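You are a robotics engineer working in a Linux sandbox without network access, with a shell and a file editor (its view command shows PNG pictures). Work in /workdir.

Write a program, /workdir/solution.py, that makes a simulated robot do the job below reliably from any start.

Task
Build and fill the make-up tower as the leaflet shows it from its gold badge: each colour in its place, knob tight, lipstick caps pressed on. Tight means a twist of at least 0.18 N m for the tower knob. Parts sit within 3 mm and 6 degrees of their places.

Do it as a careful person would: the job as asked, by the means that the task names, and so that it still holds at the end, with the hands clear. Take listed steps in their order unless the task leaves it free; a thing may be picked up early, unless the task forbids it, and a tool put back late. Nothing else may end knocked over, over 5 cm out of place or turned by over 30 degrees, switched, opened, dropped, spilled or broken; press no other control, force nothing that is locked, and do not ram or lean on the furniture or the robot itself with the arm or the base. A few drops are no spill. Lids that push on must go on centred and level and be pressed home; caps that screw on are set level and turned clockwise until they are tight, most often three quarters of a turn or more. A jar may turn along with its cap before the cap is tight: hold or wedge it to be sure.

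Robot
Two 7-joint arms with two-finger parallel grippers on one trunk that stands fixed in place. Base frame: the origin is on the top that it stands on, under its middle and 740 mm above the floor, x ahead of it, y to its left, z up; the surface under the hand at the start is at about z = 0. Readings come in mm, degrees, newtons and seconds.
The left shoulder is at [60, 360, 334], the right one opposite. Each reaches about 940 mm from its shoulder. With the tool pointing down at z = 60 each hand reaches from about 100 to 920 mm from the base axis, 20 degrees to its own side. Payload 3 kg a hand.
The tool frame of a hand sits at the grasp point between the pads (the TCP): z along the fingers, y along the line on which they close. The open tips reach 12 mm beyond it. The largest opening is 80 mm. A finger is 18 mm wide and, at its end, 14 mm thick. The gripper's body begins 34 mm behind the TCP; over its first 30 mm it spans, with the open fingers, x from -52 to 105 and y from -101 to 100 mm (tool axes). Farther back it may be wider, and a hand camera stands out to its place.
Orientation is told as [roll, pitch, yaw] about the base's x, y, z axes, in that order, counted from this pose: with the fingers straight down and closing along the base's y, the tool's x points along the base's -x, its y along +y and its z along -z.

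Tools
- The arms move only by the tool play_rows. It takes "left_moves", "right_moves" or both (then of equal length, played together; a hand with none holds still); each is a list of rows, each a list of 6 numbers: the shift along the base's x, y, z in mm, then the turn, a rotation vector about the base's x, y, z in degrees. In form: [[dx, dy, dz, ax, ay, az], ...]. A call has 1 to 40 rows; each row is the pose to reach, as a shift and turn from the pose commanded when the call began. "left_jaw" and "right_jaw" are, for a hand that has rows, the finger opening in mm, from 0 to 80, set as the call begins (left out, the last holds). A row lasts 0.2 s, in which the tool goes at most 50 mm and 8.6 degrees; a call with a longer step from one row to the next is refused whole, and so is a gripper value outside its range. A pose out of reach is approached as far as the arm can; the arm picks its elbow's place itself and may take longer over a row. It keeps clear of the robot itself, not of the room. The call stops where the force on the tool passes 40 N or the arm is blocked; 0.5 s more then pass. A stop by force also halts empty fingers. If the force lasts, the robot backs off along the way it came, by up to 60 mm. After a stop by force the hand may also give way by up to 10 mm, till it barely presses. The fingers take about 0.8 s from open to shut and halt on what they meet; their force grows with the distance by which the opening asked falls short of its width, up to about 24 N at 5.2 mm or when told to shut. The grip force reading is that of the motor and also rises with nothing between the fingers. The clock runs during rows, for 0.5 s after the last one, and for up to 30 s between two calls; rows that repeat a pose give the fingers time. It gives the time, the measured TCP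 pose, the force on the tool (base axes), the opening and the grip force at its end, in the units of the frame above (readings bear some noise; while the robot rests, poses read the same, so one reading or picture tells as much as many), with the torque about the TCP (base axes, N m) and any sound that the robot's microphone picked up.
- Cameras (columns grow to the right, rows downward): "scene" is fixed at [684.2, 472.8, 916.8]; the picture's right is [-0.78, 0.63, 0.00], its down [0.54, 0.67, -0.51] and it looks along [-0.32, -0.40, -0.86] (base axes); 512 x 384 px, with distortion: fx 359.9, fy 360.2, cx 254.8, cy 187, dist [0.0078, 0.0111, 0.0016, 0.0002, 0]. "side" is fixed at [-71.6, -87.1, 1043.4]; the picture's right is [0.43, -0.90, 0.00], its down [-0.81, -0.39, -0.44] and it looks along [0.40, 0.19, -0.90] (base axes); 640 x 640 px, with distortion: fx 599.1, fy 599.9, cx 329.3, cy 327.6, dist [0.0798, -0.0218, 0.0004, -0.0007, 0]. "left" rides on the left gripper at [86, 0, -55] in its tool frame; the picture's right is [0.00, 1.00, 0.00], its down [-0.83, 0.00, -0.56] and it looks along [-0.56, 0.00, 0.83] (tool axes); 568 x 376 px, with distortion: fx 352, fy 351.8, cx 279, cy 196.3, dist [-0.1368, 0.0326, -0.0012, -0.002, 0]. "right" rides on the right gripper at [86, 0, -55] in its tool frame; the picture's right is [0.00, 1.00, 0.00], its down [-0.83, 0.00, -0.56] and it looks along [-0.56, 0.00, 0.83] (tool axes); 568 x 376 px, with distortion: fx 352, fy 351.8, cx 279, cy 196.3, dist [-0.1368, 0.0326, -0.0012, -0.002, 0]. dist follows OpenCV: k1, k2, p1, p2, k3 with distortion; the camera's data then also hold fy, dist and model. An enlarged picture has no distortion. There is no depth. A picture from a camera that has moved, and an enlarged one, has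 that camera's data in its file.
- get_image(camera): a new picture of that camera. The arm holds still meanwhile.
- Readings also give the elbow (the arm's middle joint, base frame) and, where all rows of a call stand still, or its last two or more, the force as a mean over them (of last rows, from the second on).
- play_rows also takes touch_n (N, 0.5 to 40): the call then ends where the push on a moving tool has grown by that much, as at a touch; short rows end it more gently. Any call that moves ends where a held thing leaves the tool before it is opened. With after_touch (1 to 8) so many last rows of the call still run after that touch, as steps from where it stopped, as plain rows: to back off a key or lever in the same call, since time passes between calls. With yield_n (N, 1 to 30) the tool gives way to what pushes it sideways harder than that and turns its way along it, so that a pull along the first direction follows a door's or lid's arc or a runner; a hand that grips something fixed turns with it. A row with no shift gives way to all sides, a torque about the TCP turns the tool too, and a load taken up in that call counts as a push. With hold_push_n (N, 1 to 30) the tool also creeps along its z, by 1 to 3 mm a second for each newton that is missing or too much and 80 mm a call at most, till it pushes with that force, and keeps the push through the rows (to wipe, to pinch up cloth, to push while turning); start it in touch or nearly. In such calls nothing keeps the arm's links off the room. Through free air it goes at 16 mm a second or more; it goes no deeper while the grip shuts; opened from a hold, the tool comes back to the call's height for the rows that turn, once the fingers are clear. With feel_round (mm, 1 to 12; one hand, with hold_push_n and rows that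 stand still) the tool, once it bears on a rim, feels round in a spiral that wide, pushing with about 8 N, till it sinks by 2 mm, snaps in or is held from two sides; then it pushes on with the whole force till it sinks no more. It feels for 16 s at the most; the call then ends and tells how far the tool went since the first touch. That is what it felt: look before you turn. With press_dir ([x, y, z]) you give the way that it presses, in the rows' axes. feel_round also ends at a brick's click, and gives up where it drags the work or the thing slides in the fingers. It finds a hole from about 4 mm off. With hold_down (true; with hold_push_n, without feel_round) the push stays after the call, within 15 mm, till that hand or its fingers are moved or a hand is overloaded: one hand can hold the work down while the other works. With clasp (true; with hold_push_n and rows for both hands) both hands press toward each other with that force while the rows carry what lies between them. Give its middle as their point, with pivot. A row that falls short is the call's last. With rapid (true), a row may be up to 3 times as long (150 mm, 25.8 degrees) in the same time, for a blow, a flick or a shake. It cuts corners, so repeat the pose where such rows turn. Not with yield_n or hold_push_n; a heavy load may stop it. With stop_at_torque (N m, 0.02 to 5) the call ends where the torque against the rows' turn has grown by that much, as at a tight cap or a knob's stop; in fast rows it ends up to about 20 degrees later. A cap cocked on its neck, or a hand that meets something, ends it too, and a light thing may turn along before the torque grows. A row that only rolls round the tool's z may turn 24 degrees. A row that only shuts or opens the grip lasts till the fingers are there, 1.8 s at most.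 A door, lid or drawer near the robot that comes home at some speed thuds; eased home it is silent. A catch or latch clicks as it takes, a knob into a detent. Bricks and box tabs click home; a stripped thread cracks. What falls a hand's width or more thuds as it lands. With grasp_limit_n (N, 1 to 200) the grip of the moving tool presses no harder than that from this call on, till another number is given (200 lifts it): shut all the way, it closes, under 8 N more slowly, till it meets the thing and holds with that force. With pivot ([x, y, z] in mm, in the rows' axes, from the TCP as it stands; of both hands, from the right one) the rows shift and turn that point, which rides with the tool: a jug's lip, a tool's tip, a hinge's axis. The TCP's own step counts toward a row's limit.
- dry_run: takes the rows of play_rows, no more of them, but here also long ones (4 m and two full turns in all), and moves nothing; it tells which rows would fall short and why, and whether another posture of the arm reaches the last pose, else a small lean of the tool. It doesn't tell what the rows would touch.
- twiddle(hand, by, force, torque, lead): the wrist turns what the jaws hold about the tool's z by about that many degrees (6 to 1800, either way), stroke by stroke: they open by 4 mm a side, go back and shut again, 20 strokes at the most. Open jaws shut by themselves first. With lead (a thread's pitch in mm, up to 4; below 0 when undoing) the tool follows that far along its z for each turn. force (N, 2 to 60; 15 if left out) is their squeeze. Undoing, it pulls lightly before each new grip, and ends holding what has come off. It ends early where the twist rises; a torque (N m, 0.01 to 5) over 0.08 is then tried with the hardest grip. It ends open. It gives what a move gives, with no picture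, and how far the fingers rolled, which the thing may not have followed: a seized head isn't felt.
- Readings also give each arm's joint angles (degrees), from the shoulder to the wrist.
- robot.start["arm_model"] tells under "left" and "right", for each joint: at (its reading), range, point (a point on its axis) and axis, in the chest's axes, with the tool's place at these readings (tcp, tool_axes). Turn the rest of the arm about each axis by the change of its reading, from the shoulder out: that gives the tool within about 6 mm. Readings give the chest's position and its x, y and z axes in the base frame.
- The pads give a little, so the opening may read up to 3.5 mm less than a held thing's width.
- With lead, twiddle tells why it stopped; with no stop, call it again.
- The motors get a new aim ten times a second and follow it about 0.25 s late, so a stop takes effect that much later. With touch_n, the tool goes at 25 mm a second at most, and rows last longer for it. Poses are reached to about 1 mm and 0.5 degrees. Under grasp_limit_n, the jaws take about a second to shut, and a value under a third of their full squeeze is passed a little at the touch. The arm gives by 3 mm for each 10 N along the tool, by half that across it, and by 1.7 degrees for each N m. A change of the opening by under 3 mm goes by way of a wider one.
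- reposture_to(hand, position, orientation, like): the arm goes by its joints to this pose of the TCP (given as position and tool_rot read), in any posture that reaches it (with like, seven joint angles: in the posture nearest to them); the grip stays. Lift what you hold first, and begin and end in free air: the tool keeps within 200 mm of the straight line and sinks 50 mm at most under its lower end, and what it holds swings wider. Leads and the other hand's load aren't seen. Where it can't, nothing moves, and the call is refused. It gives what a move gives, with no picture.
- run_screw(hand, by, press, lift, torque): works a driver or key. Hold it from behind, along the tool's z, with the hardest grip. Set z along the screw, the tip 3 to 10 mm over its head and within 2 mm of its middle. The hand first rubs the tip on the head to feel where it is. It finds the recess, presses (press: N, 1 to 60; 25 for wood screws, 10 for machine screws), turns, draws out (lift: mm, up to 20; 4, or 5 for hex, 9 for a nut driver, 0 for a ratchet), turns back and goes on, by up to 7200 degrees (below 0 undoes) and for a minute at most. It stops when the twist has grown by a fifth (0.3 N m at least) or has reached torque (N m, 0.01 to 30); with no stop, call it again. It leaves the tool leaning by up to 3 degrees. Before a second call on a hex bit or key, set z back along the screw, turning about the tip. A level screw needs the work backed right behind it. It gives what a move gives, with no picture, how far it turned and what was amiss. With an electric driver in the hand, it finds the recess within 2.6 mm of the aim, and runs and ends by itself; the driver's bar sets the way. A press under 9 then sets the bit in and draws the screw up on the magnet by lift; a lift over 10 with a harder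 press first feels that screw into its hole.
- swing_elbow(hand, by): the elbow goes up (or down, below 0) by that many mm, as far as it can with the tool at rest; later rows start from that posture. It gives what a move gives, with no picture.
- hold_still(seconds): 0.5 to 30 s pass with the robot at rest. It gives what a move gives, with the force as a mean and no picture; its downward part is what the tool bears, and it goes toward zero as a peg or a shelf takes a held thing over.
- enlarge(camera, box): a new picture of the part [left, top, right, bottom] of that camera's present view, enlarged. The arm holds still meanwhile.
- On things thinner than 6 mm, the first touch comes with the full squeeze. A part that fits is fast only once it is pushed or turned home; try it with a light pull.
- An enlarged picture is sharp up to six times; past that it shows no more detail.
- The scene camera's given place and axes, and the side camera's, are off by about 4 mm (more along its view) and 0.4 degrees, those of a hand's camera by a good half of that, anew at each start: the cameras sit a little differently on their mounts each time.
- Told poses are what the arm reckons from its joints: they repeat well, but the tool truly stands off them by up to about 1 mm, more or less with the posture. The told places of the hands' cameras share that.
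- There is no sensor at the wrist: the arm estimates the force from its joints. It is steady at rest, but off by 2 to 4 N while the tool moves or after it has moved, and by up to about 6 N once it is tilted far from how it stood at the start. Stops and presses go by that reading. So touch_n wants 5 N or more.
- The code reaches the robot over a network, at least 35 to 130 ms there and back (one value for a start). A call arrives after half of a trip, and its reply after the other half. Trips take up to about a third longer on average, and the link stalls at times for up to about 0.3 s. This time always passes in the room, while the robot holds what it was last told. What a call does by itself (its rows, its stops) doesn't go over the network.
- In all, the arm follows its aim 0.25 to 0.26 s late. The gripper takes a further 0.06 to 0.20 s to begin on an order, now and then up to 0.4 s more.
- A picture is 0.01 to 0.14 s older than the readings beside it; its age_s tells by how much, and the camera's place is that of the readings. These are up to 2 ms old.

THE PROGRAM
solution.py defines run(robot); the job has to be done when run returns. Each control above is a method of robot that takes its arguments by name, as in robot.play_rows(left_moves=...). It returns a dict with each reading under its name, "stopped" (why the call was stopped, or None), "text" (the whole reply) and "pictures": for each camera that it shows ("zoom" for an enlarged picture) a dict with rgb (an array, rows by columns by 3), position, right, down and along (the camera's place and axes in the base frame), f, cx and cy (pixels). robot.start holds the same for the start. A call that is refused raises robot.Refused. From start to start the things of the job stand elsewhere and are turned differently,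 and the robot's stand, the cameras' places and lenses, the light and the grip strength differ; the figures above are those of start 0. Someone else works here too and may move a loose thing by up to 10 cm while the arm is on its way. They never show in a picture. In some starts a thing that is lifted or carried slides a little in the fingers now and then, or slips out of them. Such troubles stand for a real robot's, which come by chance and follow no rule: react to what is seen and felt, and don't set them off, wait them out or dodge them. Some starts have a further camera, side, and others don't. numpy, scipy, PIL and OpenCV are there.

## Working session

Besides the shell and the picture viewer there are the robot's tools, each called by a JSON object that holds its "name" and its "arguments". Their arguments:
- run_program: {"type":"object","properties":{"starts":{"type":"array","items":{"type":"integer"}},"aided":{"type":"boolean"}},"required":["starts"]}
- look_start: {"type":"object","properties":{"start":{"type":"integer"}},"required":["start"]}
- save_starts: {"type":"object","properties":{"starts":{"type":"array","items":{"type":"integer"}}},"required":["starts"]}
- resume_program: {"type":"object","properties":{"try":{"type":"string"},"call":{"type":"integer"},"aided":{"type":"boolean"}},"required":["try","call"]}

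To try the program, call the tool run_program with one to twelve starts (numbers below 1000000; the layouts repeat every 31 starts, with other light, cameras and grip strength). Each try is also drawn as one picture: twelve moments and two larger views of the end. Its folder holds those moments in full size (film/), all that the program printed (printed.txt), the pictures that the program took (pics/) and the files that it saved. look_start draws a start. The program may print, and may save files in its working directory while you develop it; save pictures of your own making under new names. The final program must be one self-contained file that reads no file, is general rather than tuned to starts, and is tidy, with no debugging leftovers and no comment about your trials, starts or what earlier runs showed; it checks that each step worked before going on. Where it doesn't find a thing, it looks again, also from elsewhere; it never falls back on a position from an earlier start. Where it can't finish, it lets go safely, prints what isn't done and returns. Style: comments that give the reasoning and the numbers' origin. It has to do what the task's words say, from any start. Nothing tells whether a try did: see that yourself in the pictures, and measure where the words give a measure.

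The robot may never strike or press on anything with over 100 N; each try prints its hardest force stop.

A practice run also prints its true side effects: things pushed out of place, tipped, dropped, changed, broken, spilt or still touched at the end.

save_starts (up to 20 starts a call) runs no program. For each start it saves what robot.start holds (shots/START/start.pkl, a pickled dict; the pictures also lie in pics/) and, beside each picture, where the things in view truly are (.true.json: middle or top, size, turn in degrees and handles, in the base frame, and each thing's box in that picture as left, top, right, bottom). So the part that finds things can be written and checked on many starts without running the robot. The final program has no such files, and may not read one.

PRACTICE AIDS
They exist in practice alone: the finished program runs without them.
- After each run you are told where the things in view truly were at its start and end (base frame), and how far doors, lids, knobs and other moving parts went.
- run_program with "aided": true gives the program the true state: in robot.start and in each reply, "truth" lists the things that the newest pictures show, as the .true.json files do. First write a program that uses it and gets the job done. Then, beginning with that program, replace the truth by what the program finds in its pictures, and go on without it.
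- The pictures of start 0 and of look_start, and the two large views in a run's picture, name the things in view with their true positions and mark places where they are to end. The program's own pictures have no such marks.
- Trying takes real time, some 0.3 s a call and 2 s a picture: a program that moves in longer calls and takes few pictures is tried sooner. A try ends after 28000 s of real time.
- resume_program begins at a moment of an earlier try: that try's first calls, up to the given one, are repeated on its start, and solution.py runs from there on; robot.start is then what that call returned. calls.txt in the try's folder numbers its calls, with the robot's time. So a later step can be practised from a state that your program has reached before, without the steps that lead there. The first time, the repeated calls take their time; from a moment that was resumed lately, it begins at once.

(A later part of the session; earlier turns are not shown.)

```bash
cd /workdir; cat src/f_scene.py
```

```text
# ---------------------------------------------------------------- keeping track of the things

class Thing:
    """Something on the table, in a hand, or on another thing: in the fin rack or in the tower."""

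    def __init__(self, kind, pose, on=None):
        self.kind, self.pose, self.shape, self.on = kind, pose, SHAPES[kind], on

    def solids(self):
        return placed(self.pose, self.shape)

    def root(self):
        return self.on.root() if self.on else self


# What to look for, plain things first: each hides its part of the pictures from the later ones.
# `period` is the turn after which it looks the same; `least` lies between the matches of the thing
# itself and those of its look-alikes.
Sought = namedtuple("Sought", "count paint period least")
SOUGHT = {"tray": Sought(1, "white", 90, 0.25), "fin rack": Sought(1, "fin", 180, 0.25),
          "wooden rack": Sought(1, "wood", 180, 0.6), **{colour: Sought(1, colour, 0, 0.4) for colour in POTS[1:]},
          **{colour: Sought(1, colour, 0, 0.12) for colour in LIPSTICKS[::-1]},
          "knob": Sought(1, "gold", 0, 0.3), "cap": Sought(4, "gold", 0, 0.35), "black": Sought(1, "black", 0, 0.5),
          "fin": Sought(4, "fin", 180, 0.25), "base": Sought(1, "white", 90, 0.2)}
IN_RACK = [shift(0, 34 * k, 4) for k in (-1.5, -0.5, 0.5, 1.5)]
FULL_RACK = SHAPES["fin rack"] + [solid for slot in IN_RACK for solid in placed(slot, SHAPES["fin"])]
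# Camera position, yaw and lean for the left hand; with their mirror images they cover the table.
VIEWS = [((440, 350, 480), 0, 34), ((400, 30, 480), 0, 24), ((230, 110, 450), 0, 38),
         ((250, 170, 430), -10, 62), ((240, 420, 450), 0, 40)]
OTHER_VIEWS = [((420, 520, 430), 30, 30), ((480, 200, 430), 0, 10), ((330, 60, 400), -40, 34),
               ((200, 130, 380), 30, 55), ((260, 560, 400), -20, 40)]


class Scene:
    """The two hands and all that is known to be round them."""

    def __init__(self, robot):
        self.hands = [Hand(robot, name) for name in HANDS]
        self.things, self.base = [], None
        self.refused = []  # hands and poses that the robot found out of reach
        self.slots = []  # where fins were taken from the rack
        self.doubted = []  # things that a closer look didn't bear out

    def all(self, kind):
        return [thing for thing in self.things if thing.kind == kind]

    def others(self, *skipped):
        """The solids that stand on the table."""
        skipped = [*skipped, *[hand.load for hand in self.hands]]
        return [*POST, *[solid for hand in self.hands for solid in hand.arm.foot],
                *[solid for thing in self.things if thing not in skipped for solid in thing.solids()]]

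    def other(self, hand):
        return self.hands[hand is self.hands[0]]

    # ------------------------------------------------------------ moving through free air

    def costs(self, hand, tools, ways, opening, skipped=None):
        """For each tool pose, how awkward it is to come down to it along its way; inf if it can't be done."""
        costs = np.full(len(tools), np.inf)
        stations = np.repeat(tools[:, None], 7, 1)
        stations[..., :3, 3] += np.array([0, 10, 22, 36, 55, HOVER, HOVER])[:, None] * ways[:, None]
        stations[:, -1, 2, 3] = np.maximum(stations[:, -1, 2, 3], TRAVEL)
        balls, solids = hand_balls(opening), [TABLE, *self.others(skipped)]
        centres = balls[:, :3] @ stations[..., :3, :3].swapaxes(-1, -2) + stations[..., None, :3, 3]
        gaps = clearance(centres, balls[:, 3], solids, 12).min(1)
        free = (gaps > 0.5) & (np.linalg.norm(tools[:, :2, 3] - hand.arm.shoulder[:2], axis=1) < 900)
        for other, tool in self.refused:
            free &= (other is not hand) | (np.abs(tools - tool)[:, :3].max(1) > [0.1, 0.1, 0.1, 8]).any(1)
        if free.any():
            poses = stations[free][:, [0, -2, -1]].reshape(-1, 4, 4)
            joints, reached = hand.arm.solve(poses, hand.arm.seeds(poses), 25)
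            centres, radii = hand.arm.balls(joints, balls[balls[:, 3] > 20])
            tall = POST[-1:] + [solid for leaflet in self.all("leaflet") for solid in leaflet.solids()]
            room = np.minimum(clearance(centres[:, 11:], radii[11:], self.other(hand).resting, 70) - 20,
                              clearance(centres[:, 11:], radii[11:], tall, 50))
            slack = np.where(reached & (room > 10), hand.arm.slack(joints), -np.inf).reshape(-1, 3).min(1)
            rolled = np.ptp(joints[:, 6].reshape(-1, 3), axis=1) > 90
            swung = np.abs(joints[:, 2]).reshape(-1, 3).max(1)  # the robot may swing its elbow the other way
            costs[free] = (10 / gaps[free] + np.maximum(20 - slack, 0) / 8 + np.where(rolled, np.inf, swung / 20)
                           + np.maximum(40 - room.reshape(-1, 3).min(1), 0) / 15)
        return costs

    def route(self, hand, goal):
        """Rows up, across and down to the goal. Across, the joints turn evenly, which keeps them in range."""
        arm, ends = hand.arm, np.array([raised(hand.aim), raised(goal)])
        home = tool_pose((380, 280 * hand.side, 380), 0)[None]
        (start, end, home), reached = arm.solve(np.r_[ends, home], arm.seeds(np.r_[ends, home]))
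        if not reached[1]:
            return []
        start[6] += 360 * round((hand.joints[6] - start[6]) / 360)
        tall = POST + self.other(hand).bulk(self.other(hand).joints)
        solids, balls = self.others() + tall, hand_balls(80)
        best = None
        vias = [[]] + [[np.r_[q, (start[6] + end[6]) * share / 2 + home[6] * (1 - share)]]
                       for q in (home[:6], (start + end + home)[:6] / 3) for share in (1, 0.5)]
        for via in vias + [[np.r_[home[:6], start[6]], np.r_[home[:6], end[6]]]]:
            knots = [start, *via, end]
            joints = np.vstack([np.linspace(a, b, 40) for a, b in zip(knots, knots[1:])])
            poses = np.array([raised(pose) for pose in arm.tool(joints)])
            centres, radii = arm.balls(arm.solve(poses[::2], joints[::2], 6, False)[0], balls)
            links = len(arm.link_balls)
            gaps = np.minimum(clearance(centres[:, links:], radii[links:], solids),
                              clearance(centres[:, 12:links], radii[12:links], tall))
            # The ends may be close to something; the way between them should be no closer.
            short = min(25, gaps[0] - 2, gaps[-1] - 2) - gaps.min()
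            if best is None or short < best[0]:
                best = short, gaps.min(), poses
            if short <= 0:
                break
        if best[1] < 3:
            return []
        step = 28 if hand.load else 45  # what slips out at speed flies far
        legs = [hand.aim, ends[0]], [ends[0], *best[2][1:-1], ends[1]], [ends[1], goal]
        return [pose for leg in legs for pose in paced(leg, step)]

    def way_to(self, hand, goal, then=()):
        """The rows to the goal, once the robot has agreed to them and to the further poses."""
        self.park(self.other(hand))
        if not hand.load and hand.twisted() > 75:
            self.park(hand)
        rows = self.route(hand, goal)
        if not rows or then and not hand.can_follow([*rows, *then]):
            self.refused.append((hand, [goal, *then][-1]))
            raise OutOfReach(f"the {hand.name} hand has no way there")
        return rows

    def go(self, hand, goal, then=()):
        stopped = hand.play(self.way_to(hand, goal, then), None if hand.load else 80)
        if stopped or np.abs(difference(hand.pose, goal)).max() > 6:
            self.refused.append((hand, [goal, *then][-1]))
            raise Trouble(f"the {hand.name} hand didn't arrive ({stopped})")

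    def park(self, hand):
        if np.abs(difference(hand.pose, hand.rest)).max() > 10:
            hand.play(self.route(hand, hand.rest) or paced([hand.aim, raised(hand.aim, 320)]))
        if np.abs(difference(hand.pose, hand.rest)).max() > 10 or hand.twisted() > 45:
            hand.untwist()

    # ------------------------------------------------------------ looking

    def overview(self, hand, views):
        pictures = []
        for (x, y, z), yaw, lean in views:
            view = camera_at((x, y * hand.side, z), yaw * hand.side, lean)
            with suppress(OutOfReach):
                self.go(hand, view, [view] * (views is not VIEWS))
                pictures.append(hand.look())
        return pictures

    def views_round(self, pose, height, suits=lambda eye: True):
        """Yields pictures of a place from one side after the other, for as long as they are asked for."""
        views = np.array([shift(*pose[:2, 3]) @ turn(z=yaw) @ camera_at((-190, 0, height), 0, 0)
                          for yaw in range(-120, 181, 60)])
        able = {hand: self.costs(hand, views, np.zeros((len(views), 3)), 80) < 3 for hand in self.hands}
        wanted = np.array([suits((view @ CAMERA)[:3, 3]) for view in views])
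        for hand in sorted(self.hands, key=lambda hand: (bool(hand.load), -able[hand].sum())):
            for k in np.flatnonzero(able[hand] & wanted):
                with suppress(OutOfReach):
                    self.go(hand, views[k], [views[k]])
                    wanted[k] = False
                    yield hand.look()

    def ever_wider(self, pose):
        """Yields sets of pictures: round the place, if one is given, and then of the whole table."""
        if pose is not None:
            yield list(itertools.islice(self.views_round(pose, 320), 3))
        for views in (VIEWS, OTHER_VIEWS):
            yield [picture for hand in self.hands for picture in self.overview(hand, views)]

    def survey(self):
        """Finds the leaflet, which is in the arms' way, then the base, all loose things and the badge."""
        pictures = []
        for views in (VIEWS, OTHER_VIEWS):
            for hand in self.hands:
                new = self.overview(hand, views)
                if views is VIEWS:
                    hand.calibrate(new)
                pictures += new
            overview = Overview(pictures)
            leaflet = overview.leaflet()
            self.things = [] if leaflet is None else [Thing("leaflet", leaflet)]
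            found = overview.find(SHAPES["base"][:2], "white", [np.eye(4)], self.others(), 3)
            note("base", leaflet, found)
            if self.things and found and found[0][0] > SOUGHT["base"].least:
                self.base = Thing("base", found[0][1])
                self.things.append(self.base)
                self.find_missing(pictures)
                if not self.find_badge():
                    raise Trouble("the badge wasn't found")
                return
        raise Trouble("the base wasn't found" if self.things else "the leaflet wasn't found")

    def outfit(self, thing):
        """The shape of a thing with the fins that stand in it, and all other solids. Pink edges are the surest."""
        parts = [thing] + [fin for fin in self.all("fin") if fin.on is thing]
        return [solid for part in parts for solid in placed(inverse(thing.pose), part.solids())], self.others(*parts)

    def whole(self, root):
        """The shape of a thing with all that is on it, and all other solids."""
        parts = [thing for thing in self.things if thing.root() is root]
        return [solid for part in parts for solid in placed(inverse(root.pose), part.solids())], self.others(*parts)

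    def find_badge(self):
        """Turns the base's frame to the badge, which is outside the rim in line with a slot. Tells if it was seen."""
        base, pictures, found = self.base, [], None
        shape, others = self.whole(base)
        patch = np.array([turn(z=angle)[:3, 0] * 88 + [0, 0, z] for angle in range(-7, 8, 2) for z in (8, 12, 16)])
        for picture in self.views_round(base.pose, 225):
            pictures.append(picture)
            if len(pictures) < 2:
                continue
            pose = fit(pictures, base.shape[:2], base.pose, others, reaches=(8, 4, 2))[0]
            pose = settle(pictures[-3:], shape, [pose @ turn(z=yaw) for yaw in range(-45, 45, 3)], 2, others, 2)
            gold = [[], [], [], []]
            for k, view in itertools.product(range(4), pictures):
                points = carried(pose @ turn(z=90 * k), patch)
                shown = view.shows(points, others + placed(pose, shape))
                if unit(view.camera[:3, 3] - points[0]) @ (pose @ turn(z=90 * k))[:3, 0] > 0.2 and shown.mean() > 0.4:
                    gold[k].append(likeness(view.at(view.pixels(points[shown])[None]), "gold").mean())
            # The badge shows as 0.6 or more and the bare rim as next to nothing. A side that no picture
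            # shows counts as between them, so that it is taken in the end if the other three are bare.
            scores = [max(side, default=0.3) for side in gold]
            note("badge", pose, scores, match(pictures, shape, pose, others))
            second, best = sorted(scores)[-2:]
            found = pose @ turn(z=90 * np.argmax(scores)) if best > second + 0.2 else None
            if found is not None and best > 0.5:
                break
        if found is not None:
            self.move(base, found)
        return found is not None

    def find_missing(self, pictures, fallen=None):
        """Adds the things that aren't known yet; those of one kind may also have fallen over."""
        overview = Overview(pictures)
        for kind, (count, paint, period, least) in SOUGHT.items():
            if len(self.all(kind)) == count:
                continue
            shape = FULL_RACK if kind == "fin rack" else SHAPES[kind]
            rests = [[turn(z=yaw) for yaw in range(0, period or 1, 4)], *FALLEN.get(kind, []) * (kind == fallen)]
            found = [item for poses in rests
                     for item in overview.find(shape, paint, poses, self.others(), 8 if paint in ("gold", "black") else 4)]
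            found = [(score - 0.15 * sum(t.kind == kind and alike(t.pose, pose) for t in self.doubted), pose)
                     for score, pose in found]
            note(kind, sorted(found, key=lambda item: -item[0])[:count + 2 - len(self.all(kind))])
            for score, pose in sorted(found, key=lambda item: -item[0]):
                known, middle = self.all(kind), carried(pose, [[0, 0, 18]])
                free = clearance(middle, np.zeros(1), [solid for thing in known for solid in thing.solids()]) > 5
                if score > least and len(known) < count and free:
                    self.things.append(Thing(kind, pose))
                    if kind == "fin rack":
                        self.things += [Thing("fin", pose @ slot, self.things[-1]) for slot in IN_RACK]

    def look_for(self, kind, near=None):
        """Looks till one more thing of this kind is known."""
        known = len(self.all(kind))
        for pictures in self.ever_wider(near):
            self.find_missing(pictures, kind)
            for cap in self.all(kind)[known:] if kind == "cap" else ():
                self.find_mouth(cap)
            if len(self.all(kind)) > known:
                return
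        raise Trouble(f"the {NAMES.get(kind, kind)} wasn't found")

    def find_mouth(self, cap):
        """Turns a cap's pose end for end, if need be. Its closed end is an even disc, its mouth is streaked."""
        def facing(eye):
            return unit(eye - carried(cap.pose, [0, 0, 18.5])) @ cap.pose[:3, 2]

        for picture in self.views_round(cap.pose, 225, lambda eye: abs(facing(eye)) > 0.5):
            cap.pose, score = self.locate(cap, [picture], 6)
            top = facing(picture.camera[:3, 3]) > 0
            points = carried(cap.pose, disc(6.5, 1) + [0, 0, 37 * top])
            if score > SOUGHT["cap"].least and picture.shows(points, self.others(cap)).all():
                shades = picture.at(picture.pixels(points)[None]).mean(-1)
                note("mouth", cap.pose, top, shades.std() / shades.mean())
                if top == (shades.std() > 0.13 * shades.mean()):
                    cap.pose = cap.pose @ on_its_head(37)[0]
                return

    def find_again(self, lost):
        """Finds a thing that isn't where it was. The tower and the fin rack move with all that is on them."""
        root = lost.root()
        if root.kind in ("base", "fin rack"):
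            shape, others = self.whole(root)
            for pictures in self.ever_wider(root.pose):
                pictures, pose = nearest(pictures, root.pose, 3), root.pose
                # It may have gone 100 mm. What shows of it changes on the way, hence the steps.
                for radius, step, yaws in ((115, 5, range(-40, 41, 10)), (30, 3, range(-45, 46, 5))):
                    pose = search(pictures, shape, [pose @ turn(z=yaw) for yaw in yaws], disc(radius, step), others, step)
                pose = settle(pictures, shape, [pose], 6, others)
                score = match(pictures, shape, pose, others) or 0
                note("again", root.kind, difference(root.pose, pose), score)
                if score > SOUGHT[root.kind].least:
                    self.move(root, pose)
                    break
            else:
                raise Trouble(f"the {root.kind} wasn't found again")
            if root is self.base:
                self.find_badge()
            sought = SOUGHT[lost.kind]
            score = match(pictures, lost.shape, lost.pose, self.others(lost), sought.paint) or 0
            note("still there", lost.kind, score)
            if lost is root or any(thing.on is lost for thing in self.things) or score > sought.least:
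                return
        self.things.remove(lost)
        self.doubted.append(lost)
        self.look_for(lost.kind, lost.pose)

    def locate(self, thing, pictures, radius, rise=0.6):
        """The thing's pose near the known one, and how well the newest picture shows it there."""
        shape, others = self.outfit(thing)
        # The arm's own error in height, up to 1 mm, would shift what it sees aslant; so the height is fitted too.
        yaws = (0, -5, 5, -10, 10) if radius > 5 and (SOUGHT[thing.kind].period or lies(thing.pose)) else (0,)
        poses = [nudged(thing.pose, np.r_[np.zeros(5), yaw]) for yaw in yaws]
        pose = settle(pictures, shape, poses, radius, others, 1.5, (10, 10, rise, 0, 0, 5))
        score = match(pictures[-1:], shape, pose, others, SOUGHT[thing.kind].paint) or 0
        note("locate" if rise < 1 else "sits", thing.kind, difference(thing.pose, pose), score)
        pose[2, 3] = thing.pose[2, 3]
        return pose, score

    def confirm(self, thing, pictures, radius):
        """Brings the pose of a thing, or of the tower that it is part of, up to date."""
        pose, score = self.locate(thing, pictures, radius)
        self.move(thing, pose)
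        least = SOUGHT[thing.kind].least
        if thing.root() is self.base:
            # Even in the hand's shade the tower matches by 0.19, and at a wrong place by 0.11 at the most.
            shape, others = self.whole(self.base)
            score, least = match(pictures[-1:], shape, self.base.pose, others) or 0, 0.14
            note("tower", score)
        if score < least:
            raise Lost(thing)

    def move(self, thing, pose):
        """A fin has play in the rack; all else moves with what it is on, and what is on it."""
        change = pose @ inverse(thing.pose)
        for part in [thing] if thing.kind == "fin" else [t for t in self.things if t.root() is thing.root()]:
            part.pose = change @ part.pose
```

```bash
cd /workdir; sed -n 1,250p src/g_job.py
```

```text
# ---------------------------------------------------------------- building the tower

# The leaflet's steps in their order. Angles count anticlockwise from the badge, as seen from above.
Seat = namedtuple("Seat", "kind anchor offset")
THREAD = 5.0  # so far over the tray the knob rests on its stud before it is turned
STEPS = [*[Seat("fin", "base", turn(z=angle) @ shift(FIN_MIDDLE, 0, FLOOR)) for angle in (0, 90, 180, 270)],
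         *[Seat(colour, "base", turn(z=angle) @ shift(RING, 0, FLOOR))
           for colour, angle in zip(POTS, (45, 225, 135, 315))],
         Seat("tray", "base", shift(z=DECK)), Seat("knob", "tray", shift(z=6 + THREAD)),
         *[Seat(colour, "tray", turn(z=angle) @ shift(SOCKET, 0, 6))
           for colour, angle in zip(LIPSTICKS, (90, 180, 270, 0))],
         *[Seat("cap", "tray", turn(z=angle) @ shift(SOCKET, 0, 6 + 34)) for angle in (90, 180, 270, 0)]]


def grip(height, lean, x=0.0, yaw=0.0):
    """The tool pose that has the middle of the pads at this height of a thing."""
    return tool_pose((x, 0, height), yaw, lean) @ shift(z=-PAD)


def round_grips(standing, lying, length=None, leans=()):
    """The grips on a round thing, at these heights, when it stands, lies or is on its head.

    A slanted grip turns a fallen thing up. Near the table the hand may lean by 35 degrees toward its camera
    and by 60 away from it. An upright grip, also one from end to end, gets a thing out of a tight spot.
    """
    def shallow(height, leans):
        return [grip(height, lean, 3.5 * np.sign(lean)) for lean in leans]

    by_ends = [shift(z=length / 2) @ turn(x=side) @ grip(3.5, 0) for side in (90, -90)] if length else []
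    return ([grip(standing, lean) for lean in (*LEANS, *leans)],
            shallow(lying, (56, 62, 70, -35, -45, -55)) + shallow(lying - 8, (90, -90)) + by_ends,
            shallow(7, (146, -122)) if length else [])


def by_edges(height, yaw, lean):
    """A grip on a fin that lies flat, with the lower edges of the fingertips just off the table."""
    return (shift(z=height) @ turn(x=-90) @ tool_pose((0, 0, -0.9), yaw, lean) @ shift(9 * np.sign(lean), 0, -12))


def turns(count):
    return np.array([turn(z=360 * k / count) for k in range(count)])


SLIDE = 18.0  # a thing that slides further than this is out of the pads
LEANS = (0, 15, -15, 30, -30, 45, -45, 60)
FLAT_GRIPS = [*[by_edges(46, -90 * np.sign(lean), lean) for lean in (45, -18, -24, -30)],
              by_edges(27.5, 90, 0), by_edges(27.5, 0, 0)]
# The grips on a thing for each way to rest, its widths between the pads along its axes, the turns that leave
# it the same, how far over its seat it first meets the tower, and below which height it is past every rim.
# A part that has slid down in the fingers stops that much higher.
Handling = namedtuple("Handling", "grips widths places entry inside")
HANDLING = {
    "fin": Handling(([grip(40, lean) for lean in LEANS], FLAT_GRIPS, []), (68, 3, 55),
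                    np.r_[turns(2), turns(2) @ on_its_head(55)[0]], 54, SLIDE),
    # Held by a socket and sticking out sideways, the tray leaves half of the camera's view free.
    "tray": Handling(([grip(16 + 0.1 * abs(lean), lean, SOCKET, yaw) for lean in LEANS for yaw in (90, 270)], [], []),
                     (27.8, 27.8), turns(4), 20, 16),
    "knob": Handling(round_grips(27, 27, 36), (26, 26, 36), turns(24), 10, 3),
    "cap": Handling(round_grips(23, 25, 37), (20.6, 20.6, 37), turns(24), 30, 14),
    **{colour: Handling(round_grips(29, 27, 33, (22, -22)), (39.2, 39.2, 33), turns(24), 5, SLIDE) for colour in POTS},
    **{colour: Handling(round_grips(27, 29), (20, 20), turns(24), 16, 12) for colour in LIPSTICKS},
}


def width_in(kind, held_by):
    """The width of a thing between the pads. The tower's post is held over its corners."""
    return 36.8 if kind == "base" else HANDLING[kind].widths[np.abs(held_by[:3, 1]).argmax()]


POST_GRIPS = [grip(60, lean, 0, yaw) for lean in (0, 15, -15, 30) for yaw in (45, 135, 225, 315)]  # between the fins

# One way to be at a thing: `place` is the turn of the thing that the grip counts from, `way` the way out.
Visit = namedtuple("Visit", "cost hand grip way opening place")
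Plan = namedtuple("Plan", "cost thing start end")
UP = np.array([0.0, 0.0, 1.0])
TOUCH = 7.0  # N; the force reading wanders by up to 4 N while the arm moves
HOME = 2.5  # a part that is felt within this height of its place is in it
TIGHT = 0.18  # N m


class Job(Scene):

    # ------------------------------------------------------------ choosing grips

    def visits(self, hand, thing, pose, grips, picking):
        """For each grip, the best way to be at the thing, which has this pose, or None."""
        places = HANDLING[thing.kind].places
        best = []
        for held_by in grips:
            tools, found = pose @ places @ held_by, None
            for margin, slanted in ((14, False), (14, True), (8, False), (8, True)) if picking else ((4, False),):
                ways = -tools[:, :3, 2] if slanted else np.tile(UP, (len(tools), 1))
                # From straight above, a steeply leaning hand would have the thing behind its own fingers.
                sensible = ways[:, 2] < 0.99 if slanted else tools[:, 2, 0] < 0.6 + (not picking)
                sensible &= (ways[:, 2] > 0.45) & (tools[:, 2, 2] < -0.2) & (np.abs(tools[:, 2, 1]) < 0.1)
                if not sensible.any() or found and found.cost < 3:
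                    continue
                opening, costs = min(width_in(thing.kind, held_by) + margin, 80), np.full(len(tools), np.inf)
                costs[sensible] = self.costs(hand, tools[sensible], ways[sensible], opening, thing)
                costs += 0.3 * slanted + picking * (14 - margin) / 6
                costs += Rotation.from_matrix(tools[:, :3, :3] @ DOWN[:3, :3]).magnitude() / 9
                if (cost := costs.min()) < (found.cost if found else np.inf):
                    found = Visit(cost, hand, held_by, ways[costs.argmin()], opening, places[costs.argmin()])
            best.append(found)
        return best

    def visit_with_load(self, hand, pose):
        return self.visits(hand, hand.load, pose, [inverse(hand.held)], False)[0]

    def plan(self, things, place):
        """The best way to take one of the things to the place in one grip, or None."""
        plans = []
        for hand, (rest, grips) in itertools.product(self.hands, enumerate(HANDLING[things[0].kind].grips)):
            posed = [thing for thing in things if round(slant(thing.pose) / 90) == rest]
            ends = [end for end in self.visits(hand, things[0], place, grips, False) if end] if posed else []
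            for thing in posed if ends else ():
                for start, end in zip(self.visits(hand, thing, thing.pose, [end.grip for end in ends], True), ends):
                    if start:
                        plans.append(Plan(start.cost + end.cost + slant(start.grip @ DOWN) / 15, thing, start, end))
        return min(plans, key=lambda plan: plan.cost, default=None)

    def spots(self, thing):
        """Free places to put a thing: standing, and lying in four directions. Both hands reach the middle."""
        points = np.array([(x, y, 10) for x in range(200, 560, 20) for y in range(-440, 441, 20)], float)
        room, poses = clearance(points[:, None], np.zeros(1), self.others(thing), 150), []
        for k in np.argsort(np.hypot(points[:, 0] - 400, points[:, 1]) / 8 - room):
            if room[k] > 70 and len(poses) < 8 and all(apart(pose, shift(*points[k])) > 110 for pose in poses):
                poses.append(shift(*points[k, :2]))
        sides = FALLEN.get(thing.kind, [[]])[0][::11][:4] if self.has_fallen(thing) else []
        lying = [pose @ side for pose in poses[:4] for side in sides]
        if thing.kind == "fin":
            poses = [slot for slot in self.slots if all(apart(slot, fin.pose) > 9 for fin in self.all("fin") if fin.on)
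                     ] + [pose @ turn(z=90 * k) for pose in poses[:4] for k in (0, 1)]
        return poses + lying

    def has_fallen(self, thing):
        """Whether a thing lies or is on its head, or was so when the hand took it."""
        held = [hand.held for hand in self.hands if hand.load is thing]
        return slant(held[0] @ DOWN) > 33 if held else slant(thing.pose) > 45

    def stops(self, thing, place):
        """Yields spots from which a thing can be taken to the place, and then those that lead to such a spot."""
        spots, near, far = self.spots(thing), [], []
        for spot in spots:
            if self.plan([Thing(thing.kind, spot)], place):
                near.append(spot)
                yield spot
            else:
                far.append(spot)
        yield from (spot for spot in far if lies(spot) and any(self.plan([Thing(thing.kind, spot)], goal) for goal in near[:4]))

    # ------------------------------------------------------------ taking, holding and letting go

    def fetch(self, seat):
        """Picks up a thing for the seat, and tells with which hand."""
        def place():
            return anchor.pose @ seat.offset

        def directly():
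            # Under the tray the post can't be gripped, so by then the knob has to be in a hand's reach.
            return (seat.kind != "tray" or self.stroke()) and self.plan(things, place())

        def by_a_spot():
            return next(filter(None, (self.plan(things, spot) for spot in self.stops(things[0], place()))), None)

        anchor, = self.all(seat.anchor)
        while not (things := [thing for thing in self.all(seat.kind) if thing.root() is not self.base]):
            self.look_for(seat.kind)
        things = [thing for thing in things if apart(thing.pose, place()) < 15] or things  # that one is in the way
        for planner in (directly, by_a_spot):
            if plan := planner() or anchor is self.base and self.move_tower(planner) and planner():
                break
        else:
            raise Trouble(f"no grip was found for the {NAMES.get(seat.kind, seat.kind)}")
        _, thing, start, end = plan
        note("plan", planner.__name__, seat.kind, start.hand.name, thing.pose, slant(start.grip @ DOWN), start.cost, end.cost, start.opening, start.way)
        if planner is directly:
            tool = place() @ end.place @ end.grip
            self.way_to(end.hand, shift(z=HOVER) @ tool, [tool])
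        hand, racked = start.hand, thing.on
        self.grasp(thing, start)
        if racked:
            self.slots.append(thing.pose)
        # The pads have put it in their middle.
        held = inverse(hand.aim) @ thing.pose @ start.place
        held[1, 3] -= (held @ start.grip)[1, 3]
        hand.load, hand.held, thing.on = thing, held, None
        hand.line(shift(*HOVER * start.way) @ hand.aim, step=20)
        return hand

    def grasp(self, thing, visit):
        """Comes down to the thing with two more looks at it, and shuts the fingers on it."""
        hand, width = visit.hand, width_in(thing.kind, visit.grip)

        def tool(height=0.0):
            return shift(*height * visit.way) @ thing.pose @ visit.place @ visit.grip

        # A fin shows little edge-on, so the first look at it is from beside.
        self.go(hand, tool(HOVER) @ shift(y=35 * (width < 5)), [tool(HOVER / 2), tool()])
        pictures = [hand.look()]
        self.confirm(thing, pictures, 12)
        hand.line(tool(52), jaw=visit.opening)
        pictures.append(hand.look())
        self.confirm(thing, pictures, 2)
        touched = hand.line(tool(), step=5, touch_n=TOUCH + 1)
        if not touched:
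            hand.jaws(0, grasp_limit_n=200)
        note("grasp", touched, hand.width, difference(tool(), hand.pose), hand.force)
        # The pads give, so that the opening reads up to 3.5 less than the width.
        if touched or not max(EMPTY, width - 3.5) < hand.width < width + 1.5:
            hand.jaws(visit.opening)
            hand.line(tool(HOVER), step=15)
            raise Lost(thing)

    def release(self, hand, opening):
        thing, hand.load = hand.load, None
        hand.jaws(opening)
        hand.line(shift(z=HOVER) @ hand.aim, step=15)
        return thing

    def set_aside(self, hand, place=None):
        """Stands the load on the table, or a fin in its rack, from where it can be taken to the place anew."""
        for pose in itertools.chain(() if place is None else self.stops(hand.load, place), self.spots(hand.load)):
            if visit := self.visit_with_load(hand, pose):
                break
        else:
            raise Trouble("there is no room to put it down")
        pose = pose @ visit.place
        self.go(hand, shift(z=HOVER) @ pose @ visit.grip, [pose @ visit.grip])
        hand.line(shift(z=30) @ pose @ visit.grip)
        hand.line(shift(z=-3) @ pose @ visit.grip, step=3, touch_n=TOUCH)
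        note("aside", difference(pose @ visit.grip, hand.pose))
        thing = self.release(hand, min(visit.opening + 8, 80))
        thing.pose, thing.on = pose, self.all("fin rack")[0] if thing.kind == "fin" else None

    def move_tower(self, serves):
        """Turns the tower by its post and brings it nearer to the middle, if `serves` then finds a plan."""
        base, start = self.base, self.base.pose
        parts = [thing for thing in self.things if thing.root() is base]
        # It is lifted only just off the table, so its rim has to keep 25 from all things on the way.
        ways = start[:3, 3] + 10 * UP + disc(160, 10)[:, None] * np.linspace(0, 1, 9)[:, None]
        room = clearance(ways[:, :, None], np.zeros(1), self.others(*parts), 112)
        spots = ways[room.min(1) >= room[0, 0] - 1, -1, :2]
        spot = spots[(np.linalg.norm(spots - (380, 0), axis=1).clip(60) + np.linalg.norm(spots - start[:2, 3], axis=1) / 3).argmin()]
        options, tools = [], start @ np.array(POST_GRIPS)
        for angle in (0, 45, -45, 90, -90, 135, -135):
            path = [nudged(start, share * np.r_[spot - start[:2, 3], 0, 0, 0, angle]) for share in np.linspace(0, 1, 5)]
            costs = np.zeros((2, len(tools)))
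```

```bash
cd /workdir; sed -n 251,480p src/g_job.py; cat dev/harness.py dev/x7.py
```

```text
            for pose in path:
                self.move(base, pose)
                costs += [self.costs(hand, pose @ np.array(POST_GRIPS), np.tile(UP, (len(tools), 1)), 44, base)
                          for hand in self.hands]
            plan = np.isfinite(costs).any() and serves()
            self.move(base, start)
            for (h, k), cost in np.ndenumerate(costs):
                arm, poses = self.hands[h].arm, np.array(path) @ POST_GRIPS[k]
                if plan and cost < np.inf and np.abs(np.diff(arm.solve(poses, arm.seeds(poses))[0][:, 6])).max() < 90:
                    cost = cost / len(path) + plan.cost + abs(angle) / 60 + slant(POST_GRIPS[k] @ DOWN) / 15
                    options.append((cost, self.hands[h], POST_GRIPS[k], path))
        if not options:
            return False
        cost, hand, held_by, path = min(options, key=lambda option: option[0])
        note("TOWER", hand.name, cost, start, path[-1], slant(held_by @ DOWN))
        self.way_to(hand, shift(z=HOVER) @ start @ held_by, [pose @ held_by for pose in path])
        self.grasp(base, Visit(cost, hand, held_by, UP, 46, np.eye(4)))
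        stopped = hand.line(*[shift(z=8) @ pose @ held_by for pose in (base.pose, *path[1:])], step=15)
        self.move(base, shift(z=-8) @ hand.aim @ inverse(held_by))
        hand.line(shift(z=-1) @ base.pose @ held_by, step=2, touch_n=TOUCH + 3)
        self.release(hand, 46)
        note("moved", stopped, base.pose)
        self.confirm(base, [hand.look()], 12)
        return True

    # ------------------------------------------------------------ fitting

    def insert(self, hand, anchor, offset, visit):
        """Lowers the load into its seat. Tells how high over it the hand stopped, or None if it didn't go in."""
        kind, handling = hand.load.kind, HANDLING[hand.load.kind]

        def tool(height, out=0.0):
            return anchor.pose @ offset @ shift(out, 0, height) @ visit.place @ inverse(hand.held)

        # A fin has 1 mm to spare at each end. It passes the post's top a little outward, and then leans
        # on the post to pass the rim, which it meets 12 over its seat.
        stages = [(57, 2.5), (34, 2.5), (31, -1), (8, -0.7)] if kind == "fin" else [(handling.entry + 3, 0)]
        self.go(hand, tool(handling.entry + 50), [tool(0)])
        pictures = [hand.look()]
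        self.confirm(anchor, pictures, 12)
        hand.line(tool(handling.entry + 22, stages[0][1]))
        pictures.append(hand.look())
        self.confirm(anchor, pictures, 2)
        touched = hand.line(*[tool(*stage) for stage in stages], tool(-2.5), step=3, touch_n=TOUCH)
        note("down", bool(touched), difference(tool(0), hand.pose), hand.force, hand.heard)
        if (height := hand.pose[2, 3] - tool(0)[2, 3]) < handling.inside:
            return height
        hand.line(shift(z=handling.entry + 25) @ hand.aim, step=8)
        return None

    def press_home(self, hand, thing):
        """Presses on a thing from above with the fingertips, and tells how far its top is over its height."""
        top = max(solid.pose[2, 3] + solid.half[2] for solid in thing.solids())
        tips = carried(hand.aim, [(x, 0, 12) for x in (-9, 0, 9)])
        # An upright hand presses with the middle of its tips, a leaning one with their lower edge.
        tip = tips[tips[:, 2].argmin() if slant(hand.aim @ DOWN) > 5 else 1]
        down = shift(*np.r_[thing.pose[:2, 3], top] - tip) @ hand.aim
        hand.line(shift(z=SLIDE + 8) @ down, jaw=50 * (thing.kind == "tray"))  # on two sockets, lest it tip
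        hand.line(shift(z=-6) @ down, step=3, touch_n=TOUCH + 4)  # a cap snaps on at about 5 N
        height = hand.pose[2, 3] - down[2, 3]
        note("pressed", thing.kind, height, hand.heard)
        hand.line(shift(z=45) @ down, step=15)
        return height

    def shown(self, thing, picture):
        """Whether the picture shows the thing in its seat."""
        if thing.kind != "tray":
            self.confirm(thing.on, [picture], 12)
        pose, score = self.locate(thing, [picture], 2, 3)
        return score > 0.6 * SOUGHT[thing.kind].least and apart(pose, thing.pose) < 3

    def check(self, hand, thing, height):
        """Whether a thing that was let go so high over its seat is in it. What isn't there at all is lost."""
        pictures = [hand.look()]
        if thing.kind in LIPSTICKS or thing.kind == "knob":  # one is soft, the other stands loose
            pictures = itertools.chain(pictures, itertools.islice(self.views_round(thing.pose, 260), 3))
            height = 0 if any(self.shown(thing, picture) for picture in pictures) else -np.inf
        elif not self.shown(thing, pictures[0]) or height > HOME or thing.kind == "cap":
            height = self.press_home(hand, thing)
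        if height < -HOME:
            raise Lost(thing)
        if height > HOME:
            thing.pose, thing.on = shift(z=height) @ thing.pose, None
        return height <= HOME

    def install(self, seat):
        """Fills the seat, unless an earlier attempt did, and tells whether the part is in it."""
        anchor, = self.all(seat.anchor)
        if any(thing.on is anchor and apart(thing.pose, anchor.pose @ seat.offset) < 5 for thing in self.all(seat.kind)):
            return True
        hand = next((hand for hand in self.hands if hand.load), None) or self.fetch(seat)
        for _ in range(2):
            visit = self.visit_with_load(hand, anchor.pose @ seat.offset)
            if visit and (height := self.insert(hand, anchor, seat.offset, visit)) is not None:
                thing = self.release(hand, visit.opening)
                thing.pose, thing.on = anchor.pose @ seat.offset, anchor
                return self.check(hand, thing, height)
        note("ASIDE")
        self.set_aside(hand, anchor.pose @ seat.offset)
        return False

    # ------------------------------------------------------------ tightening the knob

    def at_knob(self, yaw, height=0.0):
        """The tool pose on the knob's head. The fingertips are then 6 over the tray's sockets."""
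        return shift(*self.base.pose[:3, 3]) @ tool_pose((0, 0, 110 + height), yaw)

    def stroke(self):
        """The hand, and the yaws from and to which it can turn the knob clockwise in one grip; or None."""
        yaws, best = np.arange(360, -361, -15), (74, None)
        tools = np.array([self.at_knob(yaw) for yaw in yaws])
        for hand in self.hands:
            free = self.costs(hand, tools, np.tile(UP, (len(tools), 1)), 38, *self.all("knob")) < 6
            rolls = hand.arm.solve(tools, hand.arm.seeds(tools))[0][:, 6]
            first = 0
            for k, yaw in enumerate(yaws):
                if not free[k] or not free[k - 1] or abs(rolls[k] - rolls[k - 1]) > 90:
                    first = k
                elif best[0] < yaws[first] - yaw <= 270:
                    best = yaws[first] - yaw, (hand, yaws[first], yaw)
        return best[1]

    def turn_knob(self, hand, yaws, step, **options):
        """Turns from yaw to yaw while pressing down. Tells the last yaw, if the pads slipped, and the mean torque.

        The table alone holds the tower against hardly more than the twist that is asked for, so the hand
        presses on it: by 3.5 mm, which is 12 N. Pads that slip round the knob also sink down on it.
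        """
        def tool(yaw):  # the hand follows the thread's pitch of 1 mm
            return self.at_knob(yaw, (yaw - yaws[0]) / 360 - 3.5)

        hand.press([tool(yaws[0])])
        give, torques = hand.pose[2, 3] - hand.aim[2, 3], []
        for start, end in zip(yaws, yaws[1:]):
            stopped = hand.press([tool(yaw) for yaw in spaced(start, end, step)], **options)
            slipped = bool(stopped) or hand.pose[2, 3] - hand.aim[2, 3] < give - 0.9
            torques.append(hand.torque[2])
            note("turned", yaws[0] - end, stopped and stopped[30:60], give, hand.pose[2, 3] - hand.aim[2, 3], hand.force[2], hand.torque[2], hand.heard)
            if stopped or slipped and options:
                break
        return end + (heading(hand.aim @ DOWN) - end + 20) % 360 - 20, slipped, np.mean(torques[len(torques) // 4:])

    def tighten(self, knob):
        """Turns the knob stroke by stroke till the pads slip, which they do at 0.3 to 0.5 N m.

        A slow turn with a new grip then has to make them slip again, and to show the twist that is asked for.
        """
        if not (stroke := self.stroke()):
            raise Trouble("no hand can turn the knob")
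        hand, first, last = stroke
        note("stroke", hand.name, first, last)
        self.go(hand, self.at_knob(first, 60), [self.at_knob(yaw) for yaw in spaced(first, last, 8)])
        pictures = [hand.look()]
        self.confirm(knob.on, pictures, 12)
        hand.line(self.at_knob(first, 30), jaw=38)
        self.confirm(knob.on, pictures + [hand.look()], 2)
        missed = hand.line(self.at_knob(first), step=5, touch_n=TOUCH + 1)
        turned, slipped, tight = 0, False, False
        while not tight and turned < 9 * 360:  # it takes a little over six turns
            idle = hand.steady_torque()[2] if slipped else None  # the reading has an offset
            if not missed:
                hand.jaws(0)
            if missed or not 22.5 < hand.width < 27.5:
                self.release(hand, 38)
                raise Lost(knob)
            if slipped:
                yaw, slipped, twist = self.turn_knob(hand, spaced(first, first - 42, 6), 2)
                tight = slipped and twist - idle > 1.1 * TIGHT
                note("twist", twist - idle, slipped)
            else:
                yaw, slipped, _ = self.turn_knob(hand, spaced(first, last, 90), 12, stop_at_torque=0.25)
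            turned += max(first - yaw, 200 * slipped)
            hand.play([self.at_knob(yaw)], 38)
            if not tight:
                hand.play([self.at_knob(angle) for angle in spaced(yaw, first, 22)])
        hand.line(shift(z=45) @ hand.aim, step=15)
        knob.pose = knob.on.pose @ shift(z=6)
        self.confirm(knob.on, [hand.look()], 12)
        if not tight:
            raise Trouble("the knob doesn't get tight")
        return True

    # ------------------------------------------------------------ the whole job

    def persist(self, step, *arguments):
        """Repeats a step till it has worked. A refused way costs no motion, so it counts for little."""
        patience, lost, reason = 7.0, None, "it doesn't go in"
        while patience > 0:
            try:
                if lost:
                    lost, thing = None, lost
                    self.find_again(thing)
                if step(*arguments):
                    return
                patience -= 1
            except Trouble as trouble:
                note("TROUBLE", repr(trouble))
                patience -= 0.2 if isinstance(trouble, OutOfReach) else 1
                lost, reason = getattr(trouble, "thing", None), str(trouble)
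        raise Trouble(reason)

    def build(self, steps):
        """Works through the steps, and takes each off the list when it is done."""
        if not self.base:
            self.survey()
        while steps:
            self.persist(self.install, steps[0])
            if steps[0].kind == "knob":
                self.persist(self.tighten, *self.all("knob"))
            steps.pop(0)
            note("DONE", len(STEPS) - len(steps))

    def withdraw(self):
        for hand in self.hands:
            if hand.load:
                self.set_aside(hand)
            self.park(hand)


def run(robot):
    job, steps = Job(robot), list(STEPS)
    try:
        job.build(steps)
    except Trouble as trouble:
        print(f"Stopped: {trouble}. Not done:", ", ".join(NAMES.get(seat.kind, seat.kind) for seat in steps))
    else:
        print("The tower is built and filled.")
    job.withdraw()
# ======== development harness
import pickle as _pk, time as _tm, sys as _sys, os as _os
def _fmt(v):
    if isinstance(v,np.ndarray) and v.shape==(4,4): return '<%.1f %.1f %.1f|%.1f%s>'%(*v[:3,3],heading(v),' s%.1f'%slant(v) if slant(v)>.05 else '')
    if isinstance(v,(np.ndarray,list,tuple)): return '['+' '.join(_fmt(x) for x in v)+']'
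    if isinstance(v,(float,np.floating)): return ('%.2f' if abs(v)<3 else '%.1f')%v
    return str(v)
class Proxy:
    def __init__(s,robot,n=0): s.r=robot; s.start=robot.start; s.Refused=robot.Refused; s.n=n; s.last=None; s.npic=0; s.spent=0; s.t0=_tm.time(); s.simt=0
    def __getattr__(s,name):
        def f(**k):
            t=_tm.time(); r=getattr(s.r,name)(**k); s.spent+=_tm.time()-t; s.n+=1; s.last=r; s.simt=r.get('time',s.simt)
            with open('calls.pkl','ab') as o: _pk.dump((s.n,name,k,r),o)
            return r
        return f
_P=None
def note(*a):
    with open('notes.txt','a') as o: o.write('%d '%_P.n+' '.join(_fmt(x) for x in a)+'\n')
def snapshot(job,tag):
    d=dict(n=_P.n,start={k:v for k,v in _P.start.items() if k not in('pictures','text','truth')},done=len(STEPS)-len(_STEPS),slots=job.slots,
           things=[dict(kind=t.kind,pose=t.pose,on=job.things.index(t.on) if t.on else None) for t in job.things],
           hands=[{k:((job.things.index(v) if v else None) if k=='load' else v) for k,v in vars(h).items() if k not in('robot','arm','resting')} for h in job.hands])
    _pk.dump(d,open(f'state_{_P.n:04d}_{tag}.pkl','wb'))
def restore(path):
    import base64; d=_pk.loads(base64.b64decode(path)); _P.start=d['start']; _P.n=d['n']
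    job=Job(_P); job.things=[Thing(t['kind'],t['pose']) for t in d['things']]
    for x,t in zip(job.things,d['things']): x.on=None if t['on'] is None else job.things[t['on']]
    job.slots=d.get('slots',[]); job.base=job.all('base')[0]; del _STEPS[:d['done']]
    for h,v in zip(job.hands,d['hands']):
        vars(h).update(v); h.load=job.things[h.load] if h.load is not None else None
    return job
RESUME=None
_STEPS=list(STEPS)
def main(job):
    try: job.build(_STEPS)
    except Trouble as t: print('Stopped:',t,len(_STEPS)); note('STOPPED',t)
    job.withdraw()
_pers=Job.persist; _again=Scene.find_again
def _persist(self,step,*a):
    snapshot(self,step.__name__+'_'+a[0].kind); return _pers(self,step,*a)
def _find_again(self,lost):
    snapshot(self,'lost%d'%self.things.index(lost)); return _again(self,lost)
Job.persist=_persist; Scene.find_again=_find_again
def run(robot):
    global _P
    _P=Proxy(robot)
    job=restore(RESUME) if RESUME else Job(_P)
    try: main(job)
    except Exception:
        import traceback; note(traceback.format_exc()); print(traceback.format_exc().splitlines()[-1][:100])
    note('END real',round(_tm.time()-_P.t0),'in calls',round(_P.spent),'sim',_P.simt,'cpu',round(_tm.process_time()))
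RESUME='/workdir/runs/026_start8/state_0300_end.pkl'
def tr(k): return [(t['centre'],t['yaw'],t['tilt']) for t in _P.last.get('truth',[]) if k in t['name'].split()]
_rel=Job.release; _go=Scene.go
def _release(self,hand,op):
    k=hand.load.kind if hand.load else None; p=hand.load.pose if hand.load else None
    if k: note('before release',p,[t for t in tr(k) if np.hypot(*(np.array(t[0][:2])-p[:2,3]))<70])
    t=_rel(self,hand,op)
    if k: note('after release',[t for t in tr(k) if np.hypot(*(np.array(t[0][:2])-p[:2,3]))<70])
    return t
Job.release=_release
def main(job):
    for h in job.hands: h.load=None
    keep=[t for t in job.things if t.kind in('base','leaflet','fin rack','wooden rack','green','blue','orange') or t.on]
    job.things=keep
    rack=job.all('fin rack')[0]
    job.things.append(Thing('tray',shift(359,381,8)))
    P=[p for h in job.hands for p in job.overview(h,VIEWS)]
    for k in ('fin','yellow','purple','red','pink','cap','knob','black'):
        job.things=[t for t in job.things if t in keep or t.kind=='tray']; job.find_missing(P,k); keep+=job.all(k)
    note('KNOWN',[(t.kind,t.pose) for t in job.things])
    snapshot(job,'known')
    try: 
        for seat in STEPS[:8]: job.persist(job.install,seat); _STEPS.pop(0); note('DONE',seat.kind)
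    except Trouble as t: note('STOPPED',t)
    job.withdraw(); snapshot(job,'end')
```

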